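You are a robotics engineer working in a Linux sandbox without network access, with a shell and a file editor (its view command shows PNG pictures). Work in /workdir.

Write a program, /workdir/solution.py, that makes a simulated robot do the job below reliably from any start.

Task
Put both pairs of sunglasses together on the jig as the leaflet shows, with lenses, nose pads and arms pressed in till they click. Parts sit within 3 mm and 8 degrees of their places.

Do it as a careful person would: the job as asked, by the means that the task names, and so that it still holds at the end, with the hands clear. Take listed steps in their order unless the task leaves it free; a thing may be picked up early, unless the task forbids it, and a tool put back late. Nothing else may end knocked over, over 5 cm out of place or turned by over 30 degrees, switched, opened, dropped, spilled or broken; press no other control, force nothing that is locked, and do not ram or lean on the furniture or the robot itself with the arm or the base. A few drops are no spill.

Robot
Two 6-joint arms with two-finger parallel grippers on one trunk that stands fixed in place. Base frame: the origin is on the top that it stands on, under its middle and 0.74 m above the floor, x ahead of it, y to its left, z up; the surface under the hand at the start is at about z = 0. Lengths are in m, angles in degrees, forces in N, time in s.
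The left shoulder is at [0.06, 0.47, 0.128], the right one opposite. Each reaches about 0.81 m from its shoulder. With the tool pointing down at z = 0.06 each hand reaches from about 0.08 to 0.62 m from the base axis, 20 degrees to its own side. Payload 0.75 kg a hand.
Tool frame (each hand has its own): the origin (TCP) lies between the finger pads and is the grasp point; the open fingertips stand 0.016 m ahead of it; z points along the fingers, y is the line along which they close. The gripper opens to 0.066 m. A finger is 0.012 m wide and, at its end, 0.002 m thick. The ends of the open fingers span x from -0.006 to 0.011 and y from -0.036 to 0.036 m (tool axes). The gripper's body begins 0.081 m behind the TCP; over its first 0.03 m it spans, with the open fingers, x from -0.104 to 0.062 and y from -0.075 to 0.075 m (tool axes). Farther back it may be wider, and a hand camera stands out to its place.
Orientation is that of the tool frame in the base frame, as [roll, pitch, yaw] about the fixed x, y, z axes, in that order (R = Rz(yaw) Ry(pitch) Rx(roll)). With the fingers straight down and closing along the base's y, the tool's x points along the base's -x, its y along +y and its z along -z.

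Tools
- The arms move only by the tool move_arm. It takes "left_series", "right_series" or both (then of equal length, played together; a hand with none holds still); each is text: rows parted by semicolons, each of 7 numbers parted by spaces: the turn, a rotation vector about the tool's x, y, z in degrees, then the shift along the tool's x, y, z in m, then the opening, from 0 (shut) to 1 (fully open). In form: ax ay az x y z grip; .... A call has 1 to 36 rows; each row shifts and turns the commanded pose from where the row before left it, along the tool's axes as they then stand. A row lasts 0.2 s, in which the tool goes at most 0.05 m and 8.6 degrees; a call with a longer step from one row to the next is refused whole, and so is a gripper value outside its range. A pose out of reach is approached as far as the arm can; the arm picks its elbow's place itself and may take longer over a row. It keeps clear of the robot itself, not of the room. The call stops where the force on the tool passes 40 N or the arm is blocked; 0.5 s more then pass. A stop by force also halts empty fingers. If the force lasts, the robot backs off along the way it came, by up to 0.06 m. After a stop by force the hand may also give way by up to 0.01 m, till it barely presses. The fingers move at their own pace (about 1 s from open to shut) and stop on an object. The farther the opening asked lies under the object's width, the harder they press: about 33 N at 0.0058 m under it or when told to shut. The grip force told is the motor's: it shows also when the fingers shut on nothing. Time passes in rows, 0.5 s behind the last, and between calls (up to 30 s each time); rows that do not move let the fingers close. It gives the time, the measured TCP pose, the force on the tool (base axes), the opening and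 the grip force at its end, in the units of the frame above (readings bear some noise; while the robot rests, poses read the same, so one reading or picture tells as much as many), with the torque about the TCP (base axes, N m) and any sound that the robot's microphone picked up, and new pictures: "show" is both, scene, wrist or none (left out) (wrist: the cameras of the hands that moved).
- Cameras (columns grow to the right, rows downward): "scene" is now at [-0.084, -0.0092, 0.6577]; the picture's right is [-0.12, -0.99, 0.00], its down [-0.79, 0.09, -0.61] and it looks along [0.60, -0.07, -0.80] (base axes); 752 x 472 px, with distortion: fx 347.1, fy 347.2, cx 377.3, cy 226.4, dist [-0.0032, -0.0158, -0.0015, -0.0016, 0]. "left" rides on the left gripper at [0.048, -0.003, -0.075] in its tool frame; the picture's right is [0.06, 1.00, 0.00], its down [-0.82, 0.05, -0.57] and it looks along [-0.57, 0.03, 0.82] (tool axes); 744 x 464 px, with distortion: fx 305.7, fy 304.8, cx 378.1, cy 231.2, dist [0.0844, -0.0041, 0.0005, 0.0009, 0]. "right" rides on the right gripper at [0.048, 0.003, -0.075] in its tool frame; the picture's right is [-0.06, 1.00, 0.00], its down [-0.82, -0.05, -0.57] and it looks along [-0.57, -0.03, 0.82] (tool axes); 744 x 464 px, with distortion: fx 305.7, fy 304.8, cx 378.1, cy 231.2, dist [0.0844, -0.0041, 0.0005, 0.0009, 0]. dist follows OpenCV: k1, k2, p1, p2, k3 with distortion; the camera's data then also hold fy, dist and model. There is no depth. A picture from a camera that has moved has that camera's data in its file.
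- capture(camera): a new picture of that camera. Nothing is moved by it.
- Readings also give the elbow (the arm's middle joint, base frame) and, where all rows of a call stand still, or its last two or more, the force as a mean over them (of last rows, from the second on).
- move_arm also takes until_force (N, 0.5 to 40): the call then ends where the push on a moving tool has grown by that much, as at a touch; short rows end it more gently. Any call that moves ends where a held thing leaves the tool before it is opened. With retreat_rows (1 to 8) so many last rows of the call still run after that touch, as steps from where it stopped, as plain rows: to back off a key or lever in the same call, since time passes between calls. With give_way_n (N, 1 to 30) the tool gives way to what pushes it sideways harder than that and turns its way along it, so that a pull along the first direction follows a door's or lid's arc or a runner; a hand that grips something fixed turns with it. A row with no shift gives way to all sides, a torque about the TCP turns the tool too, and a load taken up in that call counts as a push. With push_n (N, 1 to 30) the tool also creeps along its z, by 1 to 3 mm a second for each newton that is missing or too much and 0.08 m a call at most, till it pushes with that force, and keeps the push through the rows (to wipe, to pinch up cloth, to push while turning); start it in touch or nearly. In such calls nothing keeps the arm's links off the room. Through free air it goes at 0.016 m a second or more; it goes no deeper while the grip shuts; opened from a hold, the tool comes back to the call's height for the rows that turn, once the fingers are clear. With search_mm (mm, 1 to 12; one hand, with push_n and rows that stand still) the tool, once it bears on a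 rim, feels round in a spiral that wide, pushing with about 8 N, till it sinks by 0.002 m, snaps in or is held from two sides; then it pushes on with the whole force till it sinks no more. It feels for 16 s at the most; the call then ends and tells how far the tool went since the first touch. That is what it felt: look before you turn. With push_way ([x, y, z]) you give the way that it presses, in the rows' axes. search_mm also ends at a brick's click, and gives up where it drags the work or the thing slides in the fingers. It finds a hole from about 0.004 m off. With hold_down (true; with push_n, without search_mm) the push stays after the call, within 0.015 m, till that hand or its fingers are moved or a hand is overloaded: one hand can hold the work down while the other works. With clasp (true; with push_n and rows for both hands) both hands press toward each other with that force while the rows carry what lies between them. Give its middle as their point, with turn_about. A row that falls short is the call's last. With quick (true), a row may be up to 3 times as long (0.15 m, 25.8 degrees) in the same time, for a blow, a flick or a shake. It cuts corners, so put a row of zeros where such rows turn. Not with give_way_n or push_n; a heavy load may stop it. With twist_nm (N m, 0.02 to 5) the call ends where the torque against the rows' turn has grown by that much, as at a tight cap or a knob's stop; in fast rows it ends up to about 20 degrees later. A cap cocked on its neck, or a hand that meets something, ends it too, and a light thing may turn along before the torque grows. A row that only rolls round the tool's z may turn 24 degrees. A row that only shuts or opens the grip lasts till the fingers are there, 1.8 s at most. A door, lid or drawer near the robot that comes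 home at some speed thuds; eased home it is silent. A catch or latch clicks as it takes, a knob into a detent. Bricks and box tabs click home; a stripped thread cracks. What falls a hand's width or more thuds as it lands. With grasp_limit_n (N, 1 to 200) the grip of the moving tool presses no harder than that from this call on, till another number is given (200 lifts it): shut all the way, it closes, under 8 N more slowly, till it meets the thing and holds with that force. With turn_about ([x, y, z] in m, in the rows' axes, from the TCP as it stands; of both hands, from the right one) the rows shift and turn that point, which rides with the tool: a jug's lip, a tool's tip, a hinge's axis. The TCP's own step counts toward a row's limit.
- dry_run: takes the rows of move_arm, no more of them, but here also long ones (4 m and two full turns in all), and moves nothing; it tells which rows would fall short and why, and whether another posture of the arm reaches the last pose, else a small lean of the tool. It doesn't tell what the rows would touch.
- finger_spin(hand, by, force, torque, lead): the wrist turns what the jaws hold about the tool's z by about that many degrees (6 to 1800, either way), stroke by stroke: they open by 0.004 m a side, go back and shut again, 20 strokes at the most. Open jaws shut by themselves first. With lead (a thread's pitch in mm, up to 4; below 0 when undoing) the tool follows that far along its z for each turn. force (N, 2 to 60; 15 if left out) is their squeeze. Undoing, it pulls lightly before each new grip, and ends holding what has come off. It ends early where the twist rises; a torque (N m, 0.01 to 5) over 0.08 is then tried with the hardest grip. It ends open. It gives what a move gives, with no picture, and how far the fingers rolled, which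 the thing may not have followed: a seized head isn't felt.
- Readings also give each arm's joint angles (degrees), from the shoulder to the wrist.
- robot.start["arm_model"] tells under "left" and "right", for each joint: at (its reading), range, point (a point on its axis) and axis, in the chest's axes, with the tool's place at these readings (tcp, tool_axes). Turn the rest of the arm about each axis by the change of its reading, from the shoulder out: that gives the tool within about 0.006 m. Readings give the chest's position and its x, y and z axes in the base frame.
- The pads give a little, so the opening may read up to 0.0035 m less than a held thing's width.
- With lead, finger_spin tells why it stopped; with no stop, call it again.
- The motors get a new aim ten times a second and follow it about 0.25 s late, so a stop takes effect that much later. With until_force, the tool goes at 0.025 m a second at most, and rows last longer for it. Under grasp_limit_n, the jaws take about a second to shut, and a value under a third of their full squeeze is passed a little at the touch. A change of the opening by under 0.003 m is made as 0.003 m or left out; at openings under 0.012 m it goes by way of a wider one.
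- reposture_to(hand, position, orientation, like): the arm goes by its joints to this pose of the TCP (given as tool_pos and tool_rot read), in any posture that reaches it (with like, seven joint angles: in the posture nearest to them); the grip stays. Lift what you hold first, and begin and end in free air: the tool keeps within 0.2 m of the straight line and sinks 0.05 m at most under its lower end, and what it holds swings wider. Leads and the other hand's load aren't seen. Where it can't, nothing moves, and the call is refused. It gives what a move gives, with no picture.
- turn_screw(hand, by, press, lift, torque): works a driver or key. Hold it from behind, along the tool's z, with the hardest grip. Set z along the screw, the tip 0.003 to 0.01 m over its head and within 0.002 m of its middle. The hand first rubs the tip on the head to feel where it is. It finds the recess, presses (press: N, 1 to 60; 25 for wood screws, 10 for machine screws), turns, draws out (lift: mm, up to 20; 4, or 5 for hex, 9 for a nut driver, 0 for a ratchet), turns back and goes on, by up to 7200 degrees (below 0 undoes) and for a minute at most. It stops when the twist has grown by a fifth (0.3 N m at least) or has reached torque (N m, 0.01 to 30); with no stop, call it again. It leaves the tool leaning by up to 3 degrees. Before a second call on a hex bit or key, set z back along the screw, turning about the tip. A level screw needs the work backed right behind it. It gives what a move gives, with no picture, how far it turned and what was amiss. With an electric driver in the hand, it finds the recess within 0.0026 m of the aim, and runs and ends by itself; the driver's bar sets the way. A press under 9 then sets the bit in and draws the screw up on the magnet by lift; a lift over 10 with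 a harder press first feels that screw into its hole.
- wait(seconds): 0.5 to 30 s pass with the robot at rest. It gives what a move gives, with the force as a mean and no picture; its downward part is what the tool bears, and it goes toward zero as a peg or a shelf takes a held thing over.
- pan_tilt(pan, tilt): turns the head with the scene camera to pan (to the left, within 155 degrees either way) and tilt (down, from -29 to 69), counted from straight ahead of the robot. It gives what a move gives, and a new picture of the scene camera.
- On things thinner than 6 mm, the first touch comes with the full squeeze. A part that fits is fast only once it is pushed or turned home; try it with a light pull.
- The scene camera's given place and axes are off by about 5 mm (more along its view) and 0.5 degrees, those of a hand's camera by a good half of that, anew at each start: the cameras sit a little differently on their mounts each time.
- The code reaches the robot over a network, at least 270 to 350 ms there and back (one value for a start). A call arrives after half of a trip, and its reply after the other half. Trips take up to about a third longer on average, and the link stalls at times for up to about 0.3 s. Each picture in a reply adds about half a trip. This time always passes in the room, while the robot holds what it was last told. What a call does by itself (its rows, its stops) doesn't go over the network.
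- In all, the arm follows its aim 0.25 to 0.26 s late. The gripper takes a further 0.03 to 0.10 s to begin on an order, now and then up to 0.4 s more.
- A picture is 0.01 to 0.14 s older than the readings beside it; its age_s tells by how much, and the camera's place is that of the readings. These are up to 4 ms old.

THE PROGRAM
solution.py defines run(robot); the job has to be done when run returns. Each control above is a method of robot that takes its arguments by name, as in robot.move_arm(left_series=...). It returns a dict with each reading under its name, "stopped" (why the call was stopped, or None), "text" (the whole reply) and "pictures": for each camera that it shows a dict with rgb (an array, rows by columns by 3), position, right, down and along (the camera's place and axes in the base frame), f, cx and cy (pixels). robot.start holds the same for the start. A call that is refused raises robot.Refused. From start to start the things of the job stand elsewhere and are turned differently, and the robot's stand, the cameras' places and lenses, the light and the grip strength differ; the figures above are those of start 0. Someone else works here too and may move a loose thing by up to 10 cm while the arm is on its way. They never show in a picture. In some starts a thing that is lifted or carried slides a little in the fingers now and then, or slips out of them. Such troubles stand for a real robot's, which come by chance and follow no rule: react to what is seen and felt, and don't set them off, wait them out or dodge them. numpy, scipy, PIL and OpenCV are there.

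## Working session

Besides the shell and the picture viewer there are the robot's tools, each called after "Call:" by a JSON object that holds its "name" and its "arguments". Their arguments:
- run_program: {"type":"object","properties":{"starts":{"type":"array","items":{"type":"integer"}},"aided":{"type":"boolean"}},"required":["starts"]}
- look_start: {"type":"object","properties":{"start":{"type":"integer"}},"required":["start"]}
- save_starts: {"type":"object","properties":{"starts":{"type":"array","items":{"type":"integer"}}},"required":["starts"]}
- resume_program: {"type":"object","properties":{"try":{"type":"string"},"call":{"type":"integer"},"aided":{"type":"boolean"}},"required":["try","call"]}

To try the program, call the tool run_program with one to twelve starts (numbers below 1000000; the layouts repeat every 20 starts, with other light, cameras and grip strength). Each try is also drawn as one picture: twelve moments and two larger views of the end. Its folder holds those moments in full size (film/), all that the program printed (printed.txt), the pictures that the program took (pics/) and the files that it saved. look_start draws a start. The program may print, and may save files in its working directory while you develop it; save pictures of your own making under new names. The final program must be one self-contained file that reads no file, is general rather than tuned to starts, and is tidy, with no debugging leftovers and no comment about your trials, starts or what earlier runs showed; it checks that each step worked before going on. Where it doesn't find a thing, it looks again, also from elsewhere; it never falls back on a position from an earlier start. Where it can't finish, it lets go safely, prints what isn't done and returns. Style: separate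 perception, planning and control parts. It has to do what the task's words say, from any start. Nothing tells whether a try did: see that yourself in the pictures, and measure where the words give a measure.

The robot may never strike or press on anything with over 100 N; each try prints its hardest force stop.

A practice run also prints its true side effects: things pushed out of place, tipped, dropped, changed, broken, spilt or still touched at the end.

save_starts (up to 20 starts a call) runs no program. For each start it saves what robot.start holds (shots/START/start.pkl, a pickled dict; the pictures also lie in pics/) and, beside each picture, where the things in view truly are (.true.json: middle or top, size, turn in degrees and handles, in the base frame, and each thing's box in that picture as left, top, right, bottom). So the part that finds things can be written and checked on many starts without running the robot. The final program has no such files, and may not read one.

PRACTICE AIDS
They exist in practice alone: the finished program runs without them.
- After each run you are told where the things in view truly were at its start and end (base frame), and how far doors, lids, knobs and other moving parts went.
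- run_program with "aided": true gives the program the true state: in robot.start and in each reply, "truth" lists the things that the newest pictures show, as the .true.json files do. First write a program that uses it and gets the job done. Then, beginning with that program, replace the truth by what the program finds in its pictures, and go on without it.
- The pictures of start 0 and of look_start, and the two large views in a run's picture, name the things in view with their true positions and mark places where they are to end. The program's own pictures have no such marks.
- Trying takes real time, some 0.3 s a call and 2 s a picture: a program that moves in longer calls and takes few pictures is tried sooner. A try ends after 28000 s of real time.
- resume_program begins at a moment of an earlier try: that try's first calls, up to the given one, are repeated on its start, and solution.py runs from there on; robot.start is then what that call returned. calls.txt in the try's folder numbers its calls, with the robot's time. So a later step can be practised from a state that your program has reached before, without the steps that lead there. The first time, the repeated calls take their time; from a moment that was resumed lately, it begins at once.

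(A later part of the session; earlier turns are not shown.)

```bash
cd /workdir; cat src/d_control.py
```

```text
# ======================================================================================================
# Control: one arm with soft, sticky joints
# ======================================================================================================

FULL_OPENING = 66.0
JOINTS = [0, 1, 3, 4, 5, 6]                                 # base, shoulder, elbow and the three of the wrist
STRAIGHTEST = 28.0                                          # an elbow straighter than this steers the hand badly
FLATTEST = 10.0                                             # and so does a wrist that is bent less than this
WRIST = np.array([0.0, 0.0, -200.0])
FRICTION = np.array([0.13, 0.07, 0.38, 0.13, 0.3, 0.13])    # how far a moving joint trails its aim
LIFTING, SINKING = 2.25, 1.0                                # and the shoulder more, for each metre of reach
SAG = np.array([0.0, -0.75, -0.35, 0.0, 0.0, 0.0])          # the lead that just bears the arm's weight
CREEP = np.array([0.025, 0.08])                             # the share of its lead that a stuck shoulder or elbow creeps a second
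STIFFNESS = np.array([6.3, 6.3, 6.3, 2.0, 2.0, 2.0])        # N m a degree
SHOWN = np.array([1.4, 1.7, 2.0])                           # N m that the force reading shows for a degree of lead


class Trouble(Exception):
    """A step did not go as planned."""


class OutOfReach(Trouble):
    """The arm could not take a pose."""


class Linkage:
    """The arm's joints, from the shoulder out."""

    def __init__(self, start, side):
        model = start["arm_model"][side]
        self.at, self.ranges, axes, points = (np.array(model[key], float)[JOINTS] for key in ("at", "range", "axis", "point"))
        self.axes, self.points = unit(axes), 1000 * (points + start["chest position"])
        self.ranges[[2, 4], 0] = STRAIGHTEST, FLATTEST
        self.tool = pose(Rotation.from_matrix(np.transpose(model["tool_axes"])).as_matrix(),
                         1000 * np.add(model["tcp"], start["chest position"]))

    def follow(self, joints, point=(0, 0, 0)):
        """The tool's pose, and how a point of it shifts and the tool turns for one degree of each joint."""
        link, ways, pivots = pose(), [], []
        for axis, pivot, angle in zip(self.axes, self.points, joints - self.at):
            ways.append(link[:3, :3] @ axis)
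            pivots.append(apply(link, pivot))
            link = link @ shift(*pivot) @ turn(*axis * angle) @ shift(*-pivot)
        tool = link @ self.tool
        return tool, np.c_[np.radians(np.cross(ways, apply(tool, point) - pivots)), ways].T

    def slack(self, goal):
        """How far the joints stay from the ends of their ranges at a goal with the fingers down."""
        x, y = goal[:2, 3] - self.points[0, :2]
        base = np.degrees(np.arctan2(y, x))
        joints = np.array([base * self.axes[0, 2], 10, 80, 0, 90, (base - facing(goal)) * self.axes[0, 2]])
        for _ in range(12):
            tool, jacobian = self.follow(joints)
            change = np.linalg.solve(jacobian, gap(tool, goal))
            if np.abs(change).max() < 1:
                return np.minimum(joints - self.ranges[:, 0], self.ranges[:, 1] - joints).min()
            joints = joints + change / max(np.abs(change).max() / 25, 1)
        return -30.0


class Hand:
    """Keeps track of the aim that the motors were given, and steers by the lead of that aim, joint by joint."""

    def __init__(self, robot, side):
        self.robot, self.side = robot, side
        self.linkage = Linkage(robot.start, side)
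        self.parking = tips_at(260, np.sign(self.linkage.points[0, 1]) * 440, 230)
        self.clicks = 0
        self.take(robot.start)
        self.aim, self.grip = self.pose, self.opening
        self.mount = None
        self.rest = SAG.copy()
        self.braced = np.zeros(3)       # the wrist's lead against a push

    def take(self, reply):
        def reading(name):
            return np.array(reply[f"{self.side}_{name}"], float)
        self.reply = reply
        axes = Rotation.from_euler("xyz", reading("tool_rot"), degrees=True).as_matrix()
        self.pose = pose(axes, 1000 * reading("tool_pos"))
        self.opening = 1000 * float(reading("width"))
        self.force = reading("mean force" if f"{self.side}_mean force" in reply else "contact_force")
        self.joints = reading("joint angles")
        heard = " ".join(line for line in reply["text"].splitlines() if line.startswith("heard"))
        self.clicks += "snap" in heard or "click" in heard
        trace(self)  #dev
        if extra(self) or reply['stopped']: say('!!', reply['time_s'], reply['stopped'], extra(self))  #dev

    def jacobian(self, point=(0, 0, 0)):
        return self.linkage.follow(self.joints[JOINTS], point)[1]

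    def friction(self, ways):
        """The leads that the first joints need to keep turning, each its way."""
        reach = np.linalg.norm(apply(self.pose, WRIST)[:2] - self.linkage.points[0, :2]) / 1000
        leads = FRICTION[:len(ways)].copy()
        leads[1] += reach * (SINKING if ways[1] > 0 else LIFTING)
        return leads * ways

    def lead_now(self):
        return np.linalg.solve(self.jacobian(), gap(self.pose, self.aim))

    def strain(self):
        """The lead of the three big joints beyond their rest, as their motors' torques show it."""
        return -np.degrees(self.jacobian(WRIST)[:3, :3].T @ self.force) / 1000 / SHOWN

    def series(self, aims):
        """The rows that lead the aim through these poses, and where they leave it."""
        rows, now, last = [], self.aim, None
        for aim in aims:
            change = np.zeros(6) if aim is last else six(inv(now) @ aim)
            change, last = np.r_[np.round(change[:3], 1), np.round(change[3:], 2)], aim
            now = now @ step(change)
            rows.append("%.2f %.2f %.2f %.4f %.4f %.4f %.3f" % (*change[3:], *change[:3] / 1000, self.grip / FULL_OPENING))
        return {self.side + "_series": "; ".join(rows)}, now

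    def falls_short(self, aims):
        """At which of these poses, taken in turn, the arm would fall short."""
        found = re.search(r"fall short: row ([\d, ]+)", self.robot.dry_run(**self.series(aims)[0])["text"])
        return [int(row) - 1 for row in re.findall(r"\d+", found[1])] if found else []

    def reaches(self, goal, back, margin):
        """Whether the hand can come in to a goal from so far back, with a margin to the robot's own body."""
        nearer = shift(*margin * (unit((self.linkage.points[0] - goal[:3, 3]) * [1, 1, 0]) - [0.5, 0, 0.3])) @ goal
        way = [self.parking, shift(z=40) @ backed(goal, back), backed(nearer, back), nearer]
        return max(self.falls_short(way), default=0) < 2

    def send(self, aims, **options):
        """Leads the aim through these poses, one a row."""
        for first in range(0, len(aims), 36):
            start, (rows, aim) = self.pose, self.series(aims[first:first + 36])
            try:
                self.take(self.robot.move_arm(**rows, **options))
            except self.robot.Refused as refusal:
                raise Trouble("a move was refused") from refusal
            self.aim = aim
            if self.reply["stopped"] or "out of reach" in self.reply["text"]:
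                self.aim = self.pose
                raise Trouble(self.reply["stopped"]) if self.reply["stopped"] else OutOfReach("a pose is out of reach")
            self.learn_rest(distance(start, self.pose))

    def learn_rest(self, way):
        """Follows the lead at which shoulder and elbow rest: it changes with the posture, so the more after a long way."""
        strain = self.strain()
        if np.abs(strain).max() < 1.6:
            self.rest[1:3] += min(0.25 + way / 250, 0.8) * (self.lead_now()[:3] - strain - self.rest[:3])[1:]
            self.rest[1:3] = np.clip(self.rest[1:3], -2, 1.5)

    def glide(self, *aims, pace=30.0, hold=0):
        """Straight lines through the aims, at pace mm a row, with a pause at each corner."""
        path, start = [], self.aim
        for aim in aims:
            way = gap(start, aim)
            count = int(max(np.linalg.norm(way[:3]) / pace, np.linalg.norm(way[3:]) / 7)) + 1
            path += 2 * path[-1:] + [moved(start, way * (k + 1) / count) for k in range(count)]
            start = aim
        self.send(path + path[-1:] * hold)

    def resting(self):
        """The lead with which each joint just stays where it is, in free air."""
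        wrist, self.braced = np.clip(self.lead_now()[3:] - self.braced, -2, 2), np.zeros(3)
        self.rest[3:] = np.clip(self.rest[3:], wrist - FRICTION[3:], wrist + FRICTION[3:])
        return self.rest

    def move(self, *goals, pace=30.0):
        """Straight lines through the goals, allowing for the arm's sag."""
        sag = self.jacobian() @ self.resting()
        self.glide(*[moved(goal, sag) for goal in goals], pace=pace)

    def slide(self, goal, pace=8.0):
        """A short straight line, on which each joint's aim leads by its friction, so that none falls behind."""
        jacobian = self.jacobian()
        ways = np.clip(np.linalg.solve(jacobian, gap(self.pose, goal)) / 0.4, -1, 1)
        lead = jacobian @ (self.resting() + self.friction(ways))
        self.glide(moved(self.pose, lead), moved(goal, lead), pace=pace)
        say('   slide', apply(self.pose, TIPS) - apply(goal, TIPS), gap(self.pose, goal)[3:])  #dev

    def nudge(self, goal, point, pace=8.0):
        """Slides a point of the tool to its place at the goal, without turning."""
        self.slide(shift(*apply(goal, point) - apply(self.pose, point)) @ self.pose, pace)

    def astray(self):
        """Whether the motors' aim seems to differ from the one that was given, as after a way near a joint's limit."""
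        return (np.abs(self.lead_now()[:3] - self.strain() - SAG[:3] / 2) > [0.9, 1.6, 1.5]).any()

    def renew_aim(self):
        """In free air, gives the aim outright, so that it is known for certain again."""
        for lift in (0, 5, 15, 30):
            aim = shift(z=lift) @ moved(self.pose, self.jacobian()[:, :3] @ self.rest[:3])
            angles = Rotation.from_matrix(aim[:3, :3]).as_euler("xyz", degrees=True)
            try:
                self.take(self.robot.reposture_to(hand=self.side, position=list(aim[:3, 3] / 1000),
                                                  orientation=list(angles), like=list(self.joints)))
            except self.robot.Refused:
                say('refused')  #dev
                continue
            self.aim = aim
            return

    def set_grip(self, opening):
        self.grip = opening
        self.send([self.aim] * 2)

    def lead(self, lead, wrist=(0, 0, 0), hold=3):
        """Sets the big joints' aims so far beyond where they would rest, and turns the wrist's aims by so much."""
        lead = np.r_[self.rest[:3] + lead, self.lead_now()[3:] + wrist]
        self.glide(moved(self.pose, self.jacobian() @ lead), hold=hold)

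    def relax(self, hold=0):
        self.bear(np.zeros(3), np.zeros(3), hold)

    def miss(self, goal, point):
        """Where the shoulder alone would bring a point of the tool beside its place at the goal, and its height."""
        sink = self.jacobian(point)[:3, 1]
        miss = apply(goal, point) - apply(self.pose, point)
        return (miss - sink * miss[2] / sink[2])[:2], -miss[2]

    def settle(self, goal, point, across, above, rounds=14):
        """Brings a point of the tool over its place at the goal: within across, at a height in the range above."""
        t0 = self.reply['time_s']  #dev
        low = 99  #dev
        lead = np.zeros(3)
        for count in range(rounds):
            aside, height = self.miss(goal, point)
            if count: low = min(low, height - above[0])  #dev
            if np.linalg.norm(aside) < across and above[0] <= height <= above[1]:
                break
            jacobian, spare = self.jacobian(point), height - above[0] + 1
            miss = np.r_[aside, 0] * (spare > 0) + jacobian[:3, 1] / jacobian[2, 1] * (np.mean(above) - height)
            wrist = np.linalg.solve(jacobian, np.r_[miss, gap(self.pose, goal)[3:]])[3:]
            wrist *= (np.abs(wrist) > (0.7 if count == 0 else 1.3)) & (spare > 0)
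            need = np.r_[np.linalg.solve(jacobian[:3, :3], miss - jacobian[:3, 3:] @ wrist), wrist]
            falls = np.maximum(-jacobian[2] * need, 0)
            if falls.sum() > max(spare, 0.1):       # the joints that lift go ahead, as any of them may stick
                need[falls > 0.2] *= max(spare, 0) / falls.sum()
            reach = np.abs(need[:3]) * np.linalg.norm(jacobian[:3, :3], axis=0)
            need[:3] *= reach > [0.4 * across, 0.3 * (above[1] - above[0]), 0.4 * across]
            lead, seconds = self.lead_for(need[:3], lead)
            j0 = self.joints[JOINTS]  #dev
            self.lead(lead, need[3:], max(3, int((seconds - 1) / 0.2)))
            if VERBOSE: say('      ', aside, '%.2f' % height, 'need', need, 'lead', lead, '%.1f' % seconds, 'went', self.joints[JOINTS] - j0, self.strain())  #dev
        aside, height = self.miss(goal, point)
        say('   settle', count, '%.0fs' % (self.reply['time_s'] - t0), aside, '%.2f' % height, gap(self.pose, goal)[3:], self.rest[1:3], 'low %.1f' % min(low, height - above[0]), 'elbow', self.joints[3])  #dev
        return np.linalg.norm(aside)

    def lead_for(self, need, last):
        """The leads that turn the joints as needed, and for how long: big steps by slipping, small ones by creeping."""
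        slips, friction = np.abs(need) > [0, 0.2, 0.15], np.abs(self.friction(np.where(need > 0, 1, -1)))
        lead = np.where(slips, np.abs(need) + friction, 0)
        creep, most = np.abs(need[1:]) / CREEP, 0.9 * friction[1:]
        seconds = 0 if slips[1:].any() else np.clip((creep / most).max(), 1.5, 5)
        lead[1:] = np.where(slips[1:], lead[1:], np.minimum(creep / max(seconds, 1.5), most))
        if need[0] * last[0] > 0:
            lead[0] = max(lead[0], min(abs(self.lead_now()[0]), 3 * friction[0]) + abs(need[0]))
        return np.sign(need) * lead, seconds

    def leaning(self):
        """The lead with which the shoulder just lets the hand down on what is under it."""
        return self.friction([0, 1, 0]) + [0, 0.27, 0]

    def sink(self, point, lowest):
        """Lets the shoulder alone down gently, till a point of the tool rests on something or is this low."""
        heights = [np.inf, np.inf, apply(self.pose, point)[2]]
        while heights[-1] > lowest and heights[-3] - heights[-1] > 0.3 and len(heights) < 16:
            self.lead(self.leaning())
            heights.append(apply(self.pose, point)[2])
        say('   sink', np.array(heights[2:]) - lowest)  #dev

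    def bear(self, point, force, hold=3):
        """Has a point of the tool push with this force, or come nearer to what it is to push on."""
        lead = np.degrees(self.jacobian(point)[:3].T @ force) / 1000 / STIFFNESS
        wrist, self.braced = lead[3:] - self.braced, lead[3:]
        self.lead(lead[:3] + self.friction([0, np.any(force), 0]), wrist, hold)

    def picture(self):
        self.send([self.aim] * 2, show="wrist")
        picture = Picture(self.reply["pictures"][self.side])
        if self.mount is not None:
            picture.pose = self.pose @ self.mount
            for body in finger_bodies(self.opening):
                picture.blind(apply(inv(self.mount), body))
        return picture
```

```bash
cd /workdir; cat src/c_perception.py src/e_planning.py
```

```text
# ======================================================================================================
# Perception: poses of known shapes from single pictures
# ======================================================================================================

class Picture:
    """A picture with its lens, the camera's pose and what is known to stand in its way."""

    def __init__(self, data):
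        self.rgb = np.asarray(data["rgb"])
        self.smooth = cv2.GaussianBlur(self.rgb.astype(np.float32), (0, 0), 0.7)
        self.focal = np.array([data["f"], data.get("fy", data["f"])], float)
        self.centre = np.array([data["cx"], data["cy"]], float)
        self.dist = np.array(data.get("dist", np.zeros(5)), float)
        axes = Rotation.from_matrix(np.array([data["right"], data["down"], data["along"]], float).T)
        self.pose = pose(axes.as_matrix(), 1000 * np.array(data["position"], float))
        self.size = np.array(self.rgb.shape[1::-1])
        self.blinds = []
        self.directions = edge_directions(self.smooth)

    def pixels(self, points):
        """Where points of the camera's frame show."""
        depth = np.maximum(points[..., 2], 1.0)
        x, y = np.clip(points[..., 0] / depth, -2, 2), np.clip(points[..., 1] / depth, -2, 2)
        k1, k2, p1, p2, k3 = self.dist
        r = x * x + y * y
        scale = 1 + r * (k1 + r * (k2 + r * k3))
        return self.centre + self.focal * np.stack([x * scale + 2 * p1 * x * y + p2 * (r + 2 * x * x),
                                                    y * scale + p1 * (r + 2 * y * y) + 2 * p2 * x * y], -1)

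    def blind(self, corners):
        """Leaves out what lies in line with a convex body, given by its corners in the camera's frame."""
        self.blinds.append(ConvexHull(corners[:, :2] / np.maximum(corners[:, 2:], 5.0)).equations)

    def clear(self, points, margin=4.0):
        """Which points of the camera's frame show in the picture, away from its border and its blinds."""
        pixels = self.pixels(points)
        clear = (points[..., 2] > 15) & ((pixels > margin + 2) & (pixels < self.size - margin - 3)).all(-1)
        flat = points[..., :2] / np.maximum(points[..., 2:], 1.0)
        for sides in self.blinds:
            clear &= (flat @ sides[:, :2].T + sides[:, 2]).max(-1) > margin / self.focal[0]
        return clear

    def colours(self, pixels):
        pixels = pixels.astype(np.float32)
        return cv2.remap(self.smooth, pixels[..., 0], pixels[..., 1], cv2.INTER_CUBIC, None, cv2.BORDER_REPLICATE)

    def shows(self, colour, points):
        """Whether these points of the base frame have this colour, on the whole."""
        points = apply(inv(self.pose), points)
        pixels = self.pixels(points[self.clear(points, 0)])
        if not len(pixels):
            return False
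        mean = np.median(self.colours(pixels[None]), axis=1, keepdims=True)
        hue, saturation, _ = cv2.cvtColor(mean, cv2.COLOR_RGB2HSV)[0, 0]
        wanted, within, least, most = COLOURS[colour]
        return abs((hue - wanted + 180) % 360 - 180) <= within and least <= saturation <= most

    def from_above(self, xs, ys, z):
        """The picture laid on a level grid, and which of its cells it shows."""
        points = apply(inv(self.pose), np.stack([*np.meshgrid(xs, ys), np.full((len(ys), len(xs)), z)], -1))
        return self.colours(self.pixels(points)), self.clear(points)


def edge_directions(colours, blur=1.3):
    """The edges' directions as complex numbers of twice their angle, near 1 in size on a clear edge."""
    soft = cv2.GaussianBlur(colours, (0, 0), blur)
    slope = (cv2.Sobel(soft, -1, 1, 0) + 1j * cv2.Sobel(soft, -1, 0, 1)) / 8
    slope = np.take_along_axis(slope, np.abs(slope).argmax(2)[..., None], 2)[..., 0]
    return slope * slope / (np.abs(slope) ** 2 + 4)


def edge_pixels(picture, points, along, in_camera):
    """Where edge points show, and the edges' normals there."""
    pixels = picture.pixels(apply(in_camera, points))
    run = unit(picture.pixels(apply(in_camera, points + 0.1 * along)) - pixels)
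    return pixels, np.stack([run[..., 1], -run[..., 0]], -1)


def visible(picture, shape, in_camera):
    eye = inv(in_camera)[:3, 3]
    seen = shape.seen_from(eye) & picture.clear(apply(in_camera, shape.points))
    return shape.contour(eye)[seen], shape.along[seen]


def nearest_edges(picture, pixels, normals, reach):
    """How far along its normal the likeliest edge lies from each pixel, and how much that counts (0 to 1)."""
    steps = np.arange(-reach - 1, reach + 1.01, 0.25)
    line = pixels[:, None] + steps[None, :, None] * normals[:, None]
    aside = normals[:, None, ::-1] * [-1, 1]
    profile = sum(picture.colours(line + k * aside) for k in (-1, 0, 1)) / 3
    slope, steps = np.linalg.norm(profile[:, 4:] - profile[:, :-4], axis=2), steps[2:-2]
    peak = (slope[:, 1:-1] >= slope[:, :-2]) & (slope[:, 1:-1] > slope[:, 2:])
    merit = slope[:, 1:-1] * peak * np.exp(-0.5 * (steps[1:-1] / (0.8 * reach)) ** 2)
    best, rows = merit.argmax(1) + 1, np.arange(len(pixels))
    before, top, after = slope[rows, best - 1], slope[rows, best], slope[rows, best + 1]
    offset = steps[best] + 0.125 * (before - after) / np.minimum(before - 2 * top + after, -1e-6)
    weight = np.where((merit.max(1) > 0) & (top > 3), np.minimum(top / 15, 1), 0)
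    return np.where(weight > 0, offset, 0), weight


class Fit:
    """A shape's pose in the base frame, with the share and the number of its edge points that were found."""

    def __init__(self, where, share=0.0, count=0):
        self.pose, self.share, self.count = step(six(where)), share, count      # made rigid, or rounding errors grow


def refine(picture, shape, guess, spread, reaches=(6, 4, 3, 2, 2)):
    """Lays the shape's edges on the picture's. The guess is good to spread: six numbers in its own axes."""
    start = in_camera = inv(picture.pose) @ guess
    trust = (0.5 / np.array(spread, float)) ** 2
    for reach in reaches:
        points, along = visible(picture, shape, in_camera)
        if len(points) < 8:
            return Fit(guess)
        pixels, normals = edge_pixels(picture, points, along, in_camera)
        offset, weight = nearest_edges(picture, pixels, normals, reach)
        found = pixels + offset[:, None] * normals
        for _ in range(4):
            seen = apply(in_camera, points)
            miss = ((picture.pixels(seen) - found) * normals).sum(1)
            pull = np.c_[normals, -(normals * seen[:, :2]).sum(1) / seen[:, 2]] * picture.focal[0] / seen[:, 2:]
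            pull = pull @ in_camera[:3, :3]
            slope = np.c_[pull, np.radians(np.cross(points, pull))]
            counts = weight ** 2 / (1 + (miss / (reach / 5)) ** 2)
            change = np.linalg.solve(slope.T @ (slope * counts[:, None]) + np.diag(trust),
                                     slope.T @ (counts * miss) + trust * six(inv(start) @ in_camera))
            in_camera = in_camera @ step(-change)
    hits = (np.abs(miss) < 0.9) & (weight > 0)
    return Fit(picture.pose @ in_camera, np.average(hits, weights=np.maximum(seen[:, 2], 100) ** -2), int(hits.sum()))


def search(picture, shape, guess, changes, sweep, keep=4):
    """The few best poses among changes of the guess, each also swept across the picture by so many pixels."""
    in_camera = inv(picture.pose) @ guess
    points, along = visible(picture, shape, in_camera)
    if len(points) < 8:
        return [guess]
    points, along = points[::1 + len(points) // 300], along[::1 + len(points) // 300]
    slopes = np.pad(picture.directions, sweep + 1)
    offsets = np.arange(-sweep, sweep + 1, 2)
    results = []
    for change in changes:
        pixels, normals = edge_pixels(picture, points, along, in_camera @ change)
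        columns, rows = (np.clip(np.round(pixels), 0, picture.size - 1).astype(int) + sweep + 1).T
        wanted = (normals[:, 0] - 1j * normals[:, 1]) ** 2
        score = (slopes[rows + offsets[:, None, None], columns + offsets[None, :, None]] @ wanted).real
        row, column = np.unravel_index(score.argmax(), score.shape)
        middle = apply(in_camera @ change, points).mean(0)
        across = np.array([offsets[column], offsets[row]]) * middle[2] / picture.focal
        results.append((score.max(), picture.pose @ shift(*across) @ in_camera @ change))
    return [where for _, where in sorted(results, key=lambda result: -result[0])[:keep]]


def best_of(fits):
    return max(fits, key=lambda fit: fit.count * fit.share)


def locate(picture, shape, guess, doubt, lean=3.0):
    """The pose of a thing that lies within about doubt mm of the guess, and leans as it does within so many degrees."""
    eye = inv(guess) @ picture.pose
    rolls, depths = np.linspace(-1, 1, 5) * min(doubt / 3, 5), np.linspace(-1, 1, 7) * min(doubt, 12)
    changes = [eye @ shift(z=depth) @ turn(z=roll) @ inv(eye) for depth in depths for roll in rolls]
    spread = [doubt] * 3 + [min(doubt / 4, lean)] * 2 + [min(doubt / 4, 3)]
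    fits = [refine(picture, shape, start, spread, (8, 6, 4, 3, 2, 2))
            for start in search(picture, shape, guess, changes, 2 * int(1.5 * doubt + 2), 6)]
    fits.append(refine(picture, shape, guess, spread))
    fits = [Fit(guess)] + [fit for fit in fits if distance(fit.pose, guess) < 2 * doubt + 8]
    return max(fits, key=lambda fit: fit.count * fit.share * (1 - 0.02 * distance(fit.pose, guess) / doubt))


def in_fingers(picture, shape, tool, held, spread):
    """A held part's fit near where it was gripped, and the best one if it has slid down or swung since."""
    pinch = apply(inv(held), PINCH)
    shape, gripped = Shape().add(shape, -pinch), tool @ held @ shift(*pinch)
    axis, down = held[1, :3], -gripped[2, :3]
    changes = [shift(*way * down) @ turn(*swing * axis) for way in range(-2, 11) for swing in range(-24, 25, 2)]
    loose = np.add(spread, np.r_[0.3 + np.abs(down), np.abs(axis)])
    fits = (refine(picture, shape, gripped, spread),
            best_of([refine(picture, shape, start, loose) for start in search(picture, shape, gripped, changes, 2)]))
    return [Fit(fit.pose @ shift(*-pinch), fit.share, fit.count) for fit in fits]


def scan(picture, shape, middle, reach, yaws, keep=6, cell=2.0):
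    """The likeliest poses of a thing that lies level, with its origin within reach (x, y) of the middle."""
    tops = (shape.side_b[:, 2] > 0.99) & (shape.rounding[:, 0] >= 0) & shape.seen_from(1e4 * UP)
    points, normals = shape.points[tops], shape.side_a[tops]
    half = int(np.hypot(*points[:, :2].T).max() / cell) + 2
    xs, ys = (middle[k] + cell * np.arange(-(n := int(reach[k] / cell) + half), n + 1) for k in (0, 1))
    scores = np.zeros((len(yaws), len(ys), len(xs)), np.float32)
    for level in np.unique(np.round(points[:, 2] / 5)):
        chosen = np.round(points[:, 2] / 5) == level
        colours, shown = picture.from_above(xs, ys, middle[2] + points[chosen, 2].mean())
        directions = edge_directions(colours) * shown
        for score, yaw in zip(scores, yaws):
            columns, rows = np.round(apply(turn(z=yaw), points[chosen])[:, :2].T / cell).astype(int) + half
            wanted = np.zeros((2 * half + 1,) * 2, np.complex64)
            wanted[rows, columns] = (apply(turn(z=yaw), normals[chosen]) @ [1, 1j, 0]) ** 2
            score += sum(cv2.filter2D(np.float32(part(directions)), -1, np.float32(part(wanted)))
                         for part in (np.real, np.imag))
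    scores, poses = scores[:, half:-half, half:-half], []
    for _ in range(keep):
        k, row, column = np.unravel_index(scores.argmax(), scores.shape)
        poses.append(shift(xs[column + half], ys[row + half], middle[2]) @ turn(z=yaws[k]))
        scores[max(k - 2, 0):k + 3, max(row - 6, 0):row + 7, max(column - 6, 0):column + 7] = -np.inf
    return poses


def camera_mount(picture, tool, opening):
    """The hand camera's pose in the tool frame, from where the fingers show, and how well they fit."""
    shape = fingers_shape(opening)
    changes = [shift(*(depth * (inv(tool) @ picture.pose)[:3, 2])) for depth in range(-15, 16, 3)]
    fits = [refine(picture, shape, start, [9, 9, 9, 0.3, 0.3, 0.3])
            for start in search(picture, shape, tool, changes, 36)]
    best = max(fits, key=lambda fit: fit.count)
    return inv(best.pose) @ picture.pose, best.share


# ======================================================================================================
# Planning: the parts and their order, how to hold each, and ways round what stands up
# ======================================================================================================

VIEW = 70.0           # how far back along the fingers the hand first looks at its goal
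DECK = 60.0           # all but the arms lies under this height
STEADY = 65.0         # above this height an arm that leans a little is too far off to go by
RACK_LIFT = 50.0      # how far an arm is drawn up out of its rack
RACK_LEAN = -0.9      # how the arms lean in their rack
ROOM = 16.0           # the room that is worth seeking round the hand near a goal that it has seen
BLIND = 28.0          # and the room that it needs till then
LEAST_MERIT = -12.0   # a grasp with less has no room for the fingers


class Kind:
    """A kind of part: its shape, its width between the fingers, and the ways to hold it."""

    def __init__(self, name, shape, width, opening, release, play, grasps, turns=(0,)):
        self.name, self.shape, self.width = name, shape, width
        self.opening, self.release = opening, release       # how far the fingers open to take it, and to leave it
        self.play = play                    # how far it may move, in its own axes, as it is gripped
        self.grasps, self.turns = grasps, turns


FRONT = Kind("front", front_shape(), 2 * RIM_RADIUS, 65, 62, [2, 2, 1, 2, 1, 2],
             [tips_at(0, -side * RIM_Y, -5, side * yaw, pitch)
              for yaws in ((90, 70, 110, 60), (-55, -46)) for pitch in (-5, 5, 15, 25) for yaw in yaws for side in (-1, 1)])
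LENS = Kind("lens", lens_shape(), 2 * LENS_RADIUS, 55, 52.7, [1, 1, 0.5, 2, 2, 0.1],
            [tips_at(0, 0, -2.2, 0, pitch) for pitch in (-7, -12, 0)], turns=range(-120, 121, 15))
PAD = Kind("nose pad", pad_shape(), 2 * PAD_HALF_WIDTH, 36, 24, [1, 0.5, 0.3, 0.5, 2, 0.5],
           [tips_at(0, 0, 4.5, 0, pitch) for pitch in (16, 20, 24)])
ARM = Kind("arm", arm_shape(), 2 * ARM_HALF_WIDTH, 36, 18, [0.25, 0.5, 0.3, 0.4, 1.2, 0.3],
           [tips_at(0, 0, height, 0, pitch) for height, pitch in ((43, 39), (43, 47), (58, 29))])


class Part:
    """One part, with its place on its board and its place on the front."""

    def __init__(self, kind, colour, on_board, on_front):
        self.kind, self.colour = kind, colour
        self.on_board, self.on_front = np.array(on_board, float), np.array(on_front, float)
        self.state = "on board"             # later "held", "laid" at its place, "loose" elsewhere, "lost" or "mounted"
        self.lies = None                    # its pose when it is loose, or about where it was lost


class Pair:
    """One pair of sunglasses: its parts in the leaflet's order, and its nest on the jig."""

    def __init__(self, colour, lens_colour, pad_colour, nest_side):
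        self.name = colour
        self.nest = np.array([0, nest_side * NEST_Y, NEST_Z])
        sides = (-nest_side, nest_side)
        self.parts = [
            Part(FRONT, colour, (-55, 0, 20), (0, 0, 0)),
            *(Part(LENS, lens_colour, (8.1, side * 50, 21.6), (0, side * RIM_Y, LEDGE)) for side in sides),
            Part(PAD, pad_colour, (13.1, 0, 19.9), (PEG_X, 0, BRIDGE_TOP)),
            *(Part(ARM, colour, (65.1, side * 35, 10), (SOCKET_X, side * SOCKET_Y, SOCKET_TOP - TENON)) for side in sides)]

    def those(self, state, but=None):
        return [part for part in self.parts if part.state == state and part is not but]

    def board(self):
        """The board's shape with what lies on it."""
        shape = board_shape()
        for part in self.those("on board"):
            shape.add(part.kind.shape, part.on_board, STEADY)
        return shape

    def glasses(self):
        """The shape of what is put together so far. A part that is only laid just hides what is under it."""
        shape = Shape()
        for part in self.those("mounted"):
            shape.add(part.kind.shape, part.on_front, STEADY)
        for part in self.those("laid"):
            shape.behind(part.kind.shape, part.on_front)
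        return shape


def loaded_jig(pairs):
    shape = jig_shape()
    for pair in pairs:
        shape.add(pair.glasses(), pair.nest)
    return shape


def standing_arms(pair, board, pairs, jig, but=None):
    """Points on the arms that stand in this pair's board or on the jig."""
    places = [board @ shift(*part.on_board) for part in pair.those("on board", but) if part.kind is ARM]
    places += [jig @ shift(*other.nest + part.on_front)
               for other in pairs for part in other.those("mounted", but) if part.kind is ARM]
    return np.vstack([apply(place, ARM.shape.points[::4]) for place in places] + [1e4 * UP])


def room(tool, boxes, obstacles):
    """How near the hand comes to any of these points."""
    points = apply(inv(tool), obstacles)[:, None]
    return np.linalg.norm(np.maximum(0, np.maximum(boxes[:, ::2] - points, points - boxes[:, 1::2])), axis=2).min()


def standoffs(tool, least, boxes, obstacles):
    """How far back along the fingers the hand may stop for its first look at a goal: the roomiest and nearest first."""
    ways = least + np.arange(0, 121, 20)
    return sorted(ways, key=lambda way: way / 40 - min(room(backed(tool, way), boxes, obstacles), BLIND))


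def merit(tool, opening, linkage, obstacles):
    """How well the hand can come to a goal: by the room round it and by the slack in its joints."""
    tools = [backed(tool, way) for way in (0, VIEW / 2, VIEW, 1.7 * VIEW)]
    rooms = [room(tool, hand_boxes(opening), obstacles) for tool in tools]
    slack = min(linkage.slack(tool) for tool in tools[:3:2])
    return min(*rooms, ROOM) - 3 * max(5 - min(rooms), 0) + min(rooms[2] - BLIND, 0) / 4 - 2 * max(14 - slack, 0)


def inward(part):
    """The turn of a lens that has the hand's camera look toward the bridge."""
    return -90 * np.sign(part.on_front[1]) * (part.kind is LENS)


def plan_turns(part, grasp, target, linkage, obstacles):
    """The turns that a part can be laid down with, the best first: each with its merit. Only a lens has a choice."""
    kind = part.kind
    angles = [angle for angle in kind.turns if kind is not LENS or abs(angle) >= 60]
    merits = [merit(target @ turn(z=angle) @ grasp, kind.release, linkage, obstacles) - abs(angle - inward(part)) / 30
              for angle in angles]
    return [(worth, turn(z=angle)) for worth, angle in sorted(zip(merits, angles), reverse=True)]


def plan_grasps(part, source, target, linkage, round_source, round_target):
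    """The ways to take a part, the best first: the merit, the grasp, and the turns where it is taken and laid."""
    kind, plans = part.kind, []
    for rank, grasp in enumerate(kind.grasps):
        if part.state == "loose":           # the fingertips must stay above what it lies on
            grasp = shift(z=max(0.3 - apply(grasp, TIPS)[2], 0)) @ grasp
        laying, laid = plan_turns(part, grasp, target, linkage, round_target)[0]
        for taken in kind.turns:
            tool = source @ turn(z=taken) @ grasp
            taking = merit(tool, kind.opening, linkage, round_source) - abs(taken + inward(part)) / 30 - 30 * abs(tool[2, 1])
            worth = min(taking, laying) + 0.2 * max(taking, laying) - 5 * rank / len(kind.grasps)
            plans.append((worth, (grasp, turn(z=taken), laid)))
    return sorted(plans, key=lambda plan: -plan[0])


def by_merit(plans):
    """Plans that leave room for the fingers, each with a margin to the robot's own body, the best first."""
    options = itertools.product([plan for plan in plans if plan[0] > LEAST_MERIT][:40], (20, 10, 0))
    return [(plan, margin) for (_, plan), margin in sorted(options, key=lambda option: -option[0][0] - option[1] / 4)]


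def pinched(held, kind):
    """A part's pose in the tool frame once the fingers have centred it and turned it square to their pads."""
    if kind in (PAD, ARM):
        held = shift(*TIPS) @ turn(*np.degrees(np.cross(held[:3, 1], [0, np.sign(held[1, 1]), 0]))) @ shift(*-TIPS) @ held
    middle = apply(held, [0, np.sign(apply(inv(held), TIPS)[1]) * RIM_Y * (kind is FRONT), 0])
    return shift(y=-middle[1]) @ held


def slidable(off):
    """Whether a lens with this pose relative to its place lies on that rim, so that it can be slid in."""
    return np.linalg.norm(off[:2, 3]) < 22 and tilt(off) < 12 and off[2, 3] < 9


def plan_ways(start, goal, boxes, linkage, obstacles):
    """Ways that keep clear, the lowest first: back along the fingers, across (round the near side if need be) and in."""
    def raised(tool):
        lowest = apply(tool, boxes[:, [[x, y, z] for x in (0, 1) for y in (2, 3) for z in (4, 5)]])[..., 2].min()
        tools = {lift: backed(tool, max(DECK + lift - lowest, 0) / -tool[2, 2]) for lift in (0, 30, 70, 110, 150)}
        return [(lift, tool, linkage.slack(tool)) for lift, tool in tools.items()]

    def keeps_clear(corners, care):
        """The room that is needed grows as the hand leaves the place that it has seen."""
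        gone = 0.0
        for leg, (a, b) in enumerate(zip(corners, corners[1:])):
            way = gap(a, b)
            length = np.linalg.norm(way[:3]) + 2 * np.linalg.norm(way[3:])
            for share in np.linspace(0, 1, int(length / 12) + 2):
                needed = min(max(first_room + 0.15 * (gone + share * length), 8 * np.sign(leg)), last_room)
                if room(moved(a, share * way), boxes, obstacles) < care * needed - 1.5:
                    return False
            gone += length
        return True

    first_room, last_room = min(room(start, boxes, obstacles) - 4, 8), min(room(goal, boxes, obstacles), BLIND + 4)
    options = sorted(itertools.product(raised(start), raised(goal), (0, 60, 120), (0.5, 0.15, 0.85)),
                     key=lambda way: way[0][0] + way[1][0] + way[2] + 200 * abs(way[3] - 0.5))
    for care in (1.0, 0.7, 0.4):
        for (_, first, first_slack), (_, last, last_slack), back, turned in options:
            x, y = (first[:2, 3] + last[:2, 3]) / 2
            middle = shift(x - back, y, max(first[2, 3], last[2, 3]))
            middle = middle @ fingers_down(facing(first) + turned * (facing(last) - facing(first)),
                                           -np.degrees(np.arcsin((first[2, 0] + last[2, 0]) / 2)))
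            corners = [start, first, middle, last, goal]
            if min(first_slack, last_slack) > 20 * care - 14 and keeps_clear(corners, care) and linkage.slack(middle) > 5:
                if care < 1: say('   way', care)  #dev
                yield [corner for corner, before in zip(corners[1:], corners) if not np.allclose(corner, before)]
```

```bash
cd /workdir; sed -n 1,350p src/f_job.py
```

```text
# ======================================================================================================
# The job
# ======================================================================================================

GOOD = 0.6            # the share of a shape's edges that must be found for it to count as seen
PUSHES = (4, 8, 12, 16, 20, 24, 28, 32)
STEPS = 24            # how many steps, failed ones included, one part may take


class Moved(Trouble):
    """The board or the jig is not where it was last seen."""


class Hopeless(Exception):
    """Nothing is left to try."""


def get_ready(hand):
    """Parks the hand clear of the work, and measures where its camera sits."""
    hand.grip = FULL_OPENING
    hand.move(hand.parking, pace=40)
    tries = []
    for pitch in (0, 25, -25):
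        hand.move(hand.parking @ turn(y=-pitch))
        tries.append(camera_mount(hand.picture(), hand.pose, hand.opening))
        if tries[-1][1] > 0.8:
            break
    hand.mount = max(tries, key=lambda found: found[1])[0]
    say('mount', hand.side, six(hand.mount), [t[1] for t in tries])  #dev


def scene_pictures(robot, x, y):
    """Pictures from the head: as it stands, and then turned to look at a place in several ways."""
    yield Picture(robot.capture(camera="scene")["pictures"]["scene"])
    pan = float(np.degrees(np.arctan2(y, x)))
    for pan, down in ((pan / 2, 55), (pan, 45), (pan, 65)):
        yield Picture(robot.pan_tilt(pan=pan, tilt=down)["pictures"]["scene"])


def find_on_table(robot, shape, x, y, reach, name):
    """Where the jig or a board stands, within reach of a place, and the picture that shows it."""
    for picture in scene_pictures(robot, x, y):
        guesses = scan(picture, shape, (x, y, 0), (reach, reach), np.arange(-60, 61, 4))
        fit = best_of([refine(picture, shape, guess, [8, 8, 2, 0.3, 0.3, 4], (4, 3, 2, 2)) for guess in guesses])
        say(' ', name, '%.2f' % fit.share, six(fit.pose))  #dev
        if fit.share > GOOD - 0.05:
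            return fit.pose, picture
    raise Hopeless(f"the {name} is nowhere to be seen")


def likeness(pair, board, picture):
    """How many of the parts on a board have this pair's colours."""
    return sum(picture.shows(part.colour, apply(board, part.kind.shape.tops() + part.on_board)) for part in pair.parts)


class Fitter:
    """One hand putting one pair together. Board and jig are kept as this hand's camera last saw them."""

    def __init__(self, hand, pair, pairs, board, jig):
        self.hand, self.pair, self.pairs = hand, pair, pairs
        self.board, self.jig = board, jig
        self.bearings = False               # whether this hand has seen both since the scene camera did
        self.front = shift(*pair.nest)      # the front's pose on the jig
        self.part = None                    # the part in work
        self.gripped = self.held = None     # its pose in the tool frame, as gripped and as last seen
        self.planned = None                 # and as it was when its way to the jig was planned
        self.felt = None                    # the height of its place, once a touch has shown it
        self.barred = []                    # the plans that have proved out of reach
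        self.misled = []                    # the places where it was looked for in vain
        self.laid = pose()                  # the turn that a round part is laid with
        self.clicks = 0                     # the clicks heard before this part
        self.drags = 0                      # how often it was slid since it was last held

    # -- looking ---------------------------------------------------------------------------------------

    def picture(self):
        """A picture from the hand, in which a held part is measured anew and then left out."""
        picture = self.hand.picture()
        if self.part and self.part.state == "held":
            self.measure_held(picture)
            for body in self.part.kind.shape.hulls():
                picture.blind(apply(inv(self.hand.mount) @ self.held, body))
        return picture

    def holds(self):
        return abs(self.hand.opening + 1 - self.part.kind.width) < 2.5

    def measure_held(self, picture):
        kind, tool = self.part.kind, self.hand.pose
        if not self.holds():
            raise Trouble(f"the {kind.name} is not between the fingers")
        fit, slid = in_fingers(picture, kind.shape, tool, self.gripped, kind.play)
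        if kind in (FRONT, LENS) and fit.share > GOOD and np.linalg.norm(self.held_off()) < 14:
            return                          # this near, the edges of its seat would mislead a finer measure
        if slid.share > GOOD and slid.share > fit.share + 0.08 and slid.count > fit.count + 4:
            say('   SLID', fit.share, fit.count, slid.share, slid.count, six(inv(self.gripped) @ inv(tool) @ slid.pose))  #dev
            fit, self.gripped = slid, inv(tool) @ slid.pose
        note('held', picture, kind.shape, fit, tool @ self.gripped, self.hand)  #dev
        if fit.share > GOOD:
            self.held = inv(tool) @ fit.pose

    def find(self, picture, shapes, guess, doubt, name):
        """The pose of the board or the jig, within doubt mm of the guess: with its load, or else bare."""
        fit = Fit(guess)
        for shape in shapes:
            if fit.share < GOOD - 0.05:
                fit = best_of([fit, locate(picture, shape, guess, max(doubt, 4), (doubt / 10) ** 2)])
                if fit.share < GOOD + 0.1 and doubt < 30:
                    fit = best_of([fit, locate(picture, shape, guess, min(3 * doubt, 30))])
                note(name, picture, shape, fit, guess, self.hand)  #dev
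        if fit.share < GOOD - 0.1 or fit.count < 40:
            raise Moved(f"the {name} is not where it was")
        return fit.pose

    def see_board(self, picture, doubt):
        self.board = self.find(picture, (self.pair.board(), board_shape()), self.board, doubt, "board")

    def see_jig(self, picture, doubt):
        self.jig = self.find(picture, (loaded_jig(self.pairs), jig_shape()), self.jig, doubt, "jig")

    def see_surroundings(self, picture, doubt):
        """Sees the board and the jig anew, if they are near a loose part."""
        for see, thing, size in ((self.see_board, self.board, (150, 150)), (self.see_jig, self.jig, (115, 235))):
            if (np.abs(apply(inv(thing), self.part.lies[:3, 3])[:2]) < size).all():
                with contextlib.suppress(Moved):
                    see(picture, doubt)

    def is_the_part(self, picture, fit):
        """Whether a fit shows the part in work, and not its twin or something of its shape."""
        part = self.part
        twins = [self.whereabouts(other) for other in self.pair.parts if other.kind is part.kind and other is not part]
        return (fit.share > GOOD and all(np.linalg.norm(gap(twin, fit.pose)[:2]) > 20 for twin in twins)
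                and (part.kind is ARM or picture.shows(part.colour, apply(fit.pose, part.kind.shape.tops()))))

    def see_source(self, doubt):
        """Looks at the part that is to be picked up, and gives its pose."""
        picture, part = self.picture(), self.part
        if part.state == "on board":
            self.see_board(picture, doubt)
            shape = Shape().add(part.kind.shape).behind(board_shape(), -part.on_board)
            spread = [2, 2, 0.2, 0.2, 0.2, 2] if part.kind in (FRONT, LENS) else [0.3, 0.3, 0.1, 0.3, 0.25, 1]
            guess = self.whereabouts(part) @ turn(y=RACK_LEAN * (part.kind is ARM))
            fit = refine(picture, shape, guess, spread)
            note('part', picture, shape, fit, guess, self.hand)  #dev
            if fit.share > GOOD:
                return fit.pose
            part.state, part.lies, doubt = "loose", guess, 15
        elif doubt >= 15:
            self.see_surroundings(picture, doubt)
        fit = locate(picture, part.kind.shape, part.lies, max(doubt, 4))
        note('loose', picture, part.kind.shape, fit, part.lies, self.hand)  #dev
        if not self.is_the_part(picture, fit):
            part.state = "lost"
            self.misled.append(part.lies)
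            raise Trouble(f"the {part.kind.name} is not where it was")
        part.lies = fit.pose
        return fit.pose

    def spot(self, picture, x, y, reach):
        """Searches a picture for the lost part, within reach of a place, and tells whether it shows."""
        part, shape = self.part, self.part.kind.shape
        yaws = [0] if part.kind is LENS else np.arange(-180, 180, 6)
        guesses = [guess for level in (-5, 10, 25)
                   for guess in scan(picture, shape, (x, y, self.board[2, 3] + level), (reach, reach), yaws)
                   if picture.shows(part.colour, apply(guess, shape.tops()))]
        fits = [fit for fit in (locate(picture, shape, guess, 12) for guess in guesses) if self.is_the_part(picture, fit)]
        fresh = [fit for fit in fits if all(distance(fit.pose, place) > 20 for place in self.misled)]
        note('spot', picture, shape, best_of(fresh or fits or [Fit(part.lies)]), part.lies, self.hand)  #dev
        if fits:
            part.state, part.lies = "loose", best_of(fresh or fits).pose
        return bool(fits)

    def whereabouts(self, part):
        """Where a part of this pair is taken to be."""
        if part.state == "on board":
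            return self.board @ shift(*part.on_board)
        return self.jig @ self.front @ shift(*part.on_front) if part.state in ("laid", "mounted") else part.lies

    def place(self):
        """The pose that the part is to have."""
        return self.jig @ self.front @ shift(*self.part.on_front)

    def see_target(self, doubt):
        """Looks at the jig and at the front on it."""
        picture = self.picture()
        self.see_jig(picture, doubt)
        if self.part.state == "held" and self.swung():
            raise Trouble(f"the {self.part.kind.name} has swung in the fingers")
        if self.part.kind is not FRONT:
            guess = self.jig @ shift(*self.front[:2, 3], NEST_Z) @ turn(z=heading(self.front))
            fit = refine(picture, self.pair.glasses(), guess, [0.4, 0.4, 0.15, 0.1, 0.1, 0.3], (3, 2, 2))
            note('front', picture, self.pair.glasses(), fit, self.jig @ shift(*self.pair.nest), self.hand)  #dev
            if fit.share > GOOD:
                self.front = inv(self.jig) @ fit.pose
        if self.part.kind is ARM and doubt <= 3:
            fit = refine(picture, socket_shape(), self.place(), [0.3, 0.3, 0.15, 0.02, 0.02, 0.05], (3, 2, 2))
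            note('socket', picture, socket_shape(), fit, self.place(), self.hand)  #dev
            if fit.share > GOOD:
                self.front = inv(self.jig) @ fit.pose @ shift(*-self.part.on_front)
            if self.felt is not None and self.part.state == "held":      # a touch tells the distance better
                sight = self.place()[:3, 3] + TENON * UP - picture.pose[:3, 3]
                say('   felt', '%.2f' % (self.felt - self.place()[2, 3]))  #dev
                self.jig = shift(*sight * np.clip(self.felt - self.place()[2, 3], -3, 3) / sight[2]) @ self.jig
        return picture

    def see_laid(self):
        """Looks at the part that was let go of, and gives its pose relative to its place."""
        picture, kind = self.see_target(5), self.part.kind
        fit = locate(picture, kind.shape, self.place() @ shift(z=1), 3)
        for doubt in (10, 22):
            if fit.share < GOOD + 0.1:
                fit = best_of([fit, locate(picture, kind.shape, self.place() @ shift(z=3), doubt)])
        note('placed', picture, kind.shape, fit, self.place(), self.hand)  #dev
        if fit.share < GOOD:
            self.part.state, self.part.lies = "lost", self.place()
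            raise Trouble(f"the {kind.name} is not at its place")
        return inv(self.place()) @ fit.pose

    def view(self, place, height):
        """Takes the hand to where it looks down on a place, and gives its picture."""
        self.travel(*[place @ tips_at(x, 0, height + z) for z in (0, 40, 80) for x in (-45, -10, -90)])
        return self.picture()

    def get_bearings(self):
        """A first look at the jig and at the board, from well above."""
        self.see_jig(self.view(self.jig @ shift(y=self.pair.nest[1]), 130), 30)
        if self.pair.those("on board"):
            self.see_board(self.view(self.board, 190), 30)
        self.bearings = True

    def look_round(self):
        """Finds the jig and the board anew with the scene camera."""
        robot, self.bearings = self.hand.robot, False
        self.travel(self.hand.parking)
        self.jig, _ = find_on_table(robot, loaded_jig(self.pairs), *self.jig[:2, 3], 140, "jig")
        with contextlib.suppress(Hopeless):                 # parts that lie askew can hide too much of it
            self.board, _ = find_on_table(robot, self.pair.board(), *self.board[:2, 3], 140, "board")

    # -- moving ----------------------------------------------------------------------------------------

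    def obstacles(self, but=None):
        return standing_arms(self.pair, self.board, self.pairs, self.jig, but)

    def boxes(self):
        """Boxes that cover the hand, and what it holds or else the gap between its fingers."""
        if not (self.part and self.part.state == "held"):
            return np.vstack([hand_boxes(self.hand.grip), hand_boxes(0)])
        points = apply(self.held, np.vstack(self.part.kind.shape.hulls()))
        return np.vstack([hand_boxes(self.part.kind.width), np.c_[points.min(0), points.max(0)].ravel()])

    def travel(self, *goals):
        """Goes to the first of these poses that there is a way to, and gives its number."""
        hand = self.hand
        for number, goal in enumerate(goals):
            for corners in itertools.islice(plan_ways(hand.pose, goal, self.boxes(), hand.linkage, self.obstacles()), 40):
                short = hand.falls_short(corners)
                if not short:
                    hand.move(*corners)
                    if hand.astray():
                        say('astray')  #dev
                        hand.renew_aim()
                    return number
                if short == [len(corners) - 1] and goal is not goals[-1]:
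                    break
        raise OutOfReach("there is no way to a pose")

    def stand_off(self, goal, least):
        """Goes to where the hand can first look at a goal, and gives how far back along the fingers that is."""
        ways = standoffs(goal, least, self.boxes(), self.obstacles())
        return ways[self.travel(*[backed(goal, way) for way in ways])]

    def approach(self, goal, look, ways):
        """Comes in along the fingers to a goal, with a look from each of these distances; a look gives the goal anew."""
        first = self.stand_off(goal, ways[0])
        goal = look(15)
        for way in ways if first > ways[0] + 30 else ways[1:]:
            self.hand.slide(backed(goal, way), pace=25)
            goal = look(6)
        return goal

    def over(self, height, x=0.0):
        """The tool's pose that has the held part so high over its place."""
        return self.place() @ shift(x, 0, height) @ self.laid @ inv(self.held)

    def held_off(self):
        """The held part's offset from its place."""
        return apply(inv(self.place()) @ self.hand.pose, self.held[:3, 3])

    def sunk_in(self, height):
        """Whether the held part is less than so high over its place."""
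        off = self.held_off()
        if np.linalg.norm(off[:2]) > 4:
            raise Trouble(f"the {self.part.kind.name} has strayed from its place")
        return off[2] < height

    def bring(self, clear):
        """Carries the held part nearly to its place, with looks on the way in."""
        def look(doubt):
            self.see_target(doubt)
            return self.over(clear)

        if self.part.kind is ARM:
            self.travel(*[self.over(clear + 22, x) for x in (-62, -50, -38)])
            look(15)
            self.hand.slide(self.over(clear + 16, -22), pace=20)
            look(6)
            self.hand.slide(self.over(clear + 10))
            look(4)
        else:
            self.approach(self.over(clear), look, (VIEW - 15, 18))
        self.hand.slide(self.over(clear + 4))
        self.hand.settle(self.over(clear), self.held[:3, 3], 1.0, (0.5, 3), rounds=5)

    def hover(self, clear, across, x=0.0):
        """Steers the held part till a picture shows it just over its place."""
        for tolerance in across + np.array([0.1, 0.15, 0.25, 0.4, 0.6]):
            self.see_target(3)
            aside, height = self.hand.miss(self.over(clear, x), self.held[:3, 3])
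            say('   miss', aside, '%.2f' % height)  #dev
            if np.linalg.norm(aside) < tolerance and -0.5 < height < 2.2:
                return
            aside = self.hand.settle(self.over(clear, x), self.held[:3, 3], across, (0, 1.8), rounds=10)
        if aside > 1.2:
            raise Trouble(f"the {self.part.kind.name} does not come to rest over its place")

    def lower(self, rim, sunk, across):
        """Lets the held part down till it has sunk past the rim of its socket, or the top of its peg."""
        hand = self.hand
        for x in (0, 0, 0, 0.8, -0.8, 1.5, -1.5):
            self.hover(rim + 1.2, across, x)
            hand.sink(self.held[:3, 3], self.place()[2, 3] + sunk - 0.7)
            touched = apply(hand.pose, self.held[:3, 3])[2]
            say('   off', self.held_off())  #dev
            if self.sunk_in(sunk):
                return
            self.press(self.held[:3, 3], (3, 5), rim + 4)           # over the chamfer
            self.see_target(3)
            say('   off seen', self.held_off())  #dev
            if self.clicked() or self.sunk_in(sunk):
                return
            self.felt = touched - rim
            hand.relax()
            hand.settle(self.over(rim + 2), self.held[:3, 3], 1.5, (-0.5, 2.5), rounds=5)
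        raise Trouble(f"the {self.part.kind.name} does not find its place")

    def let_go(self, back):
        """Opens the fingers and draws them back: at least so far, and till no arm is left between them."""
        hand, part = self.hand, self.part
        hand.relax()
        part.state = "mounted" if self.clicked() else "laid"
```

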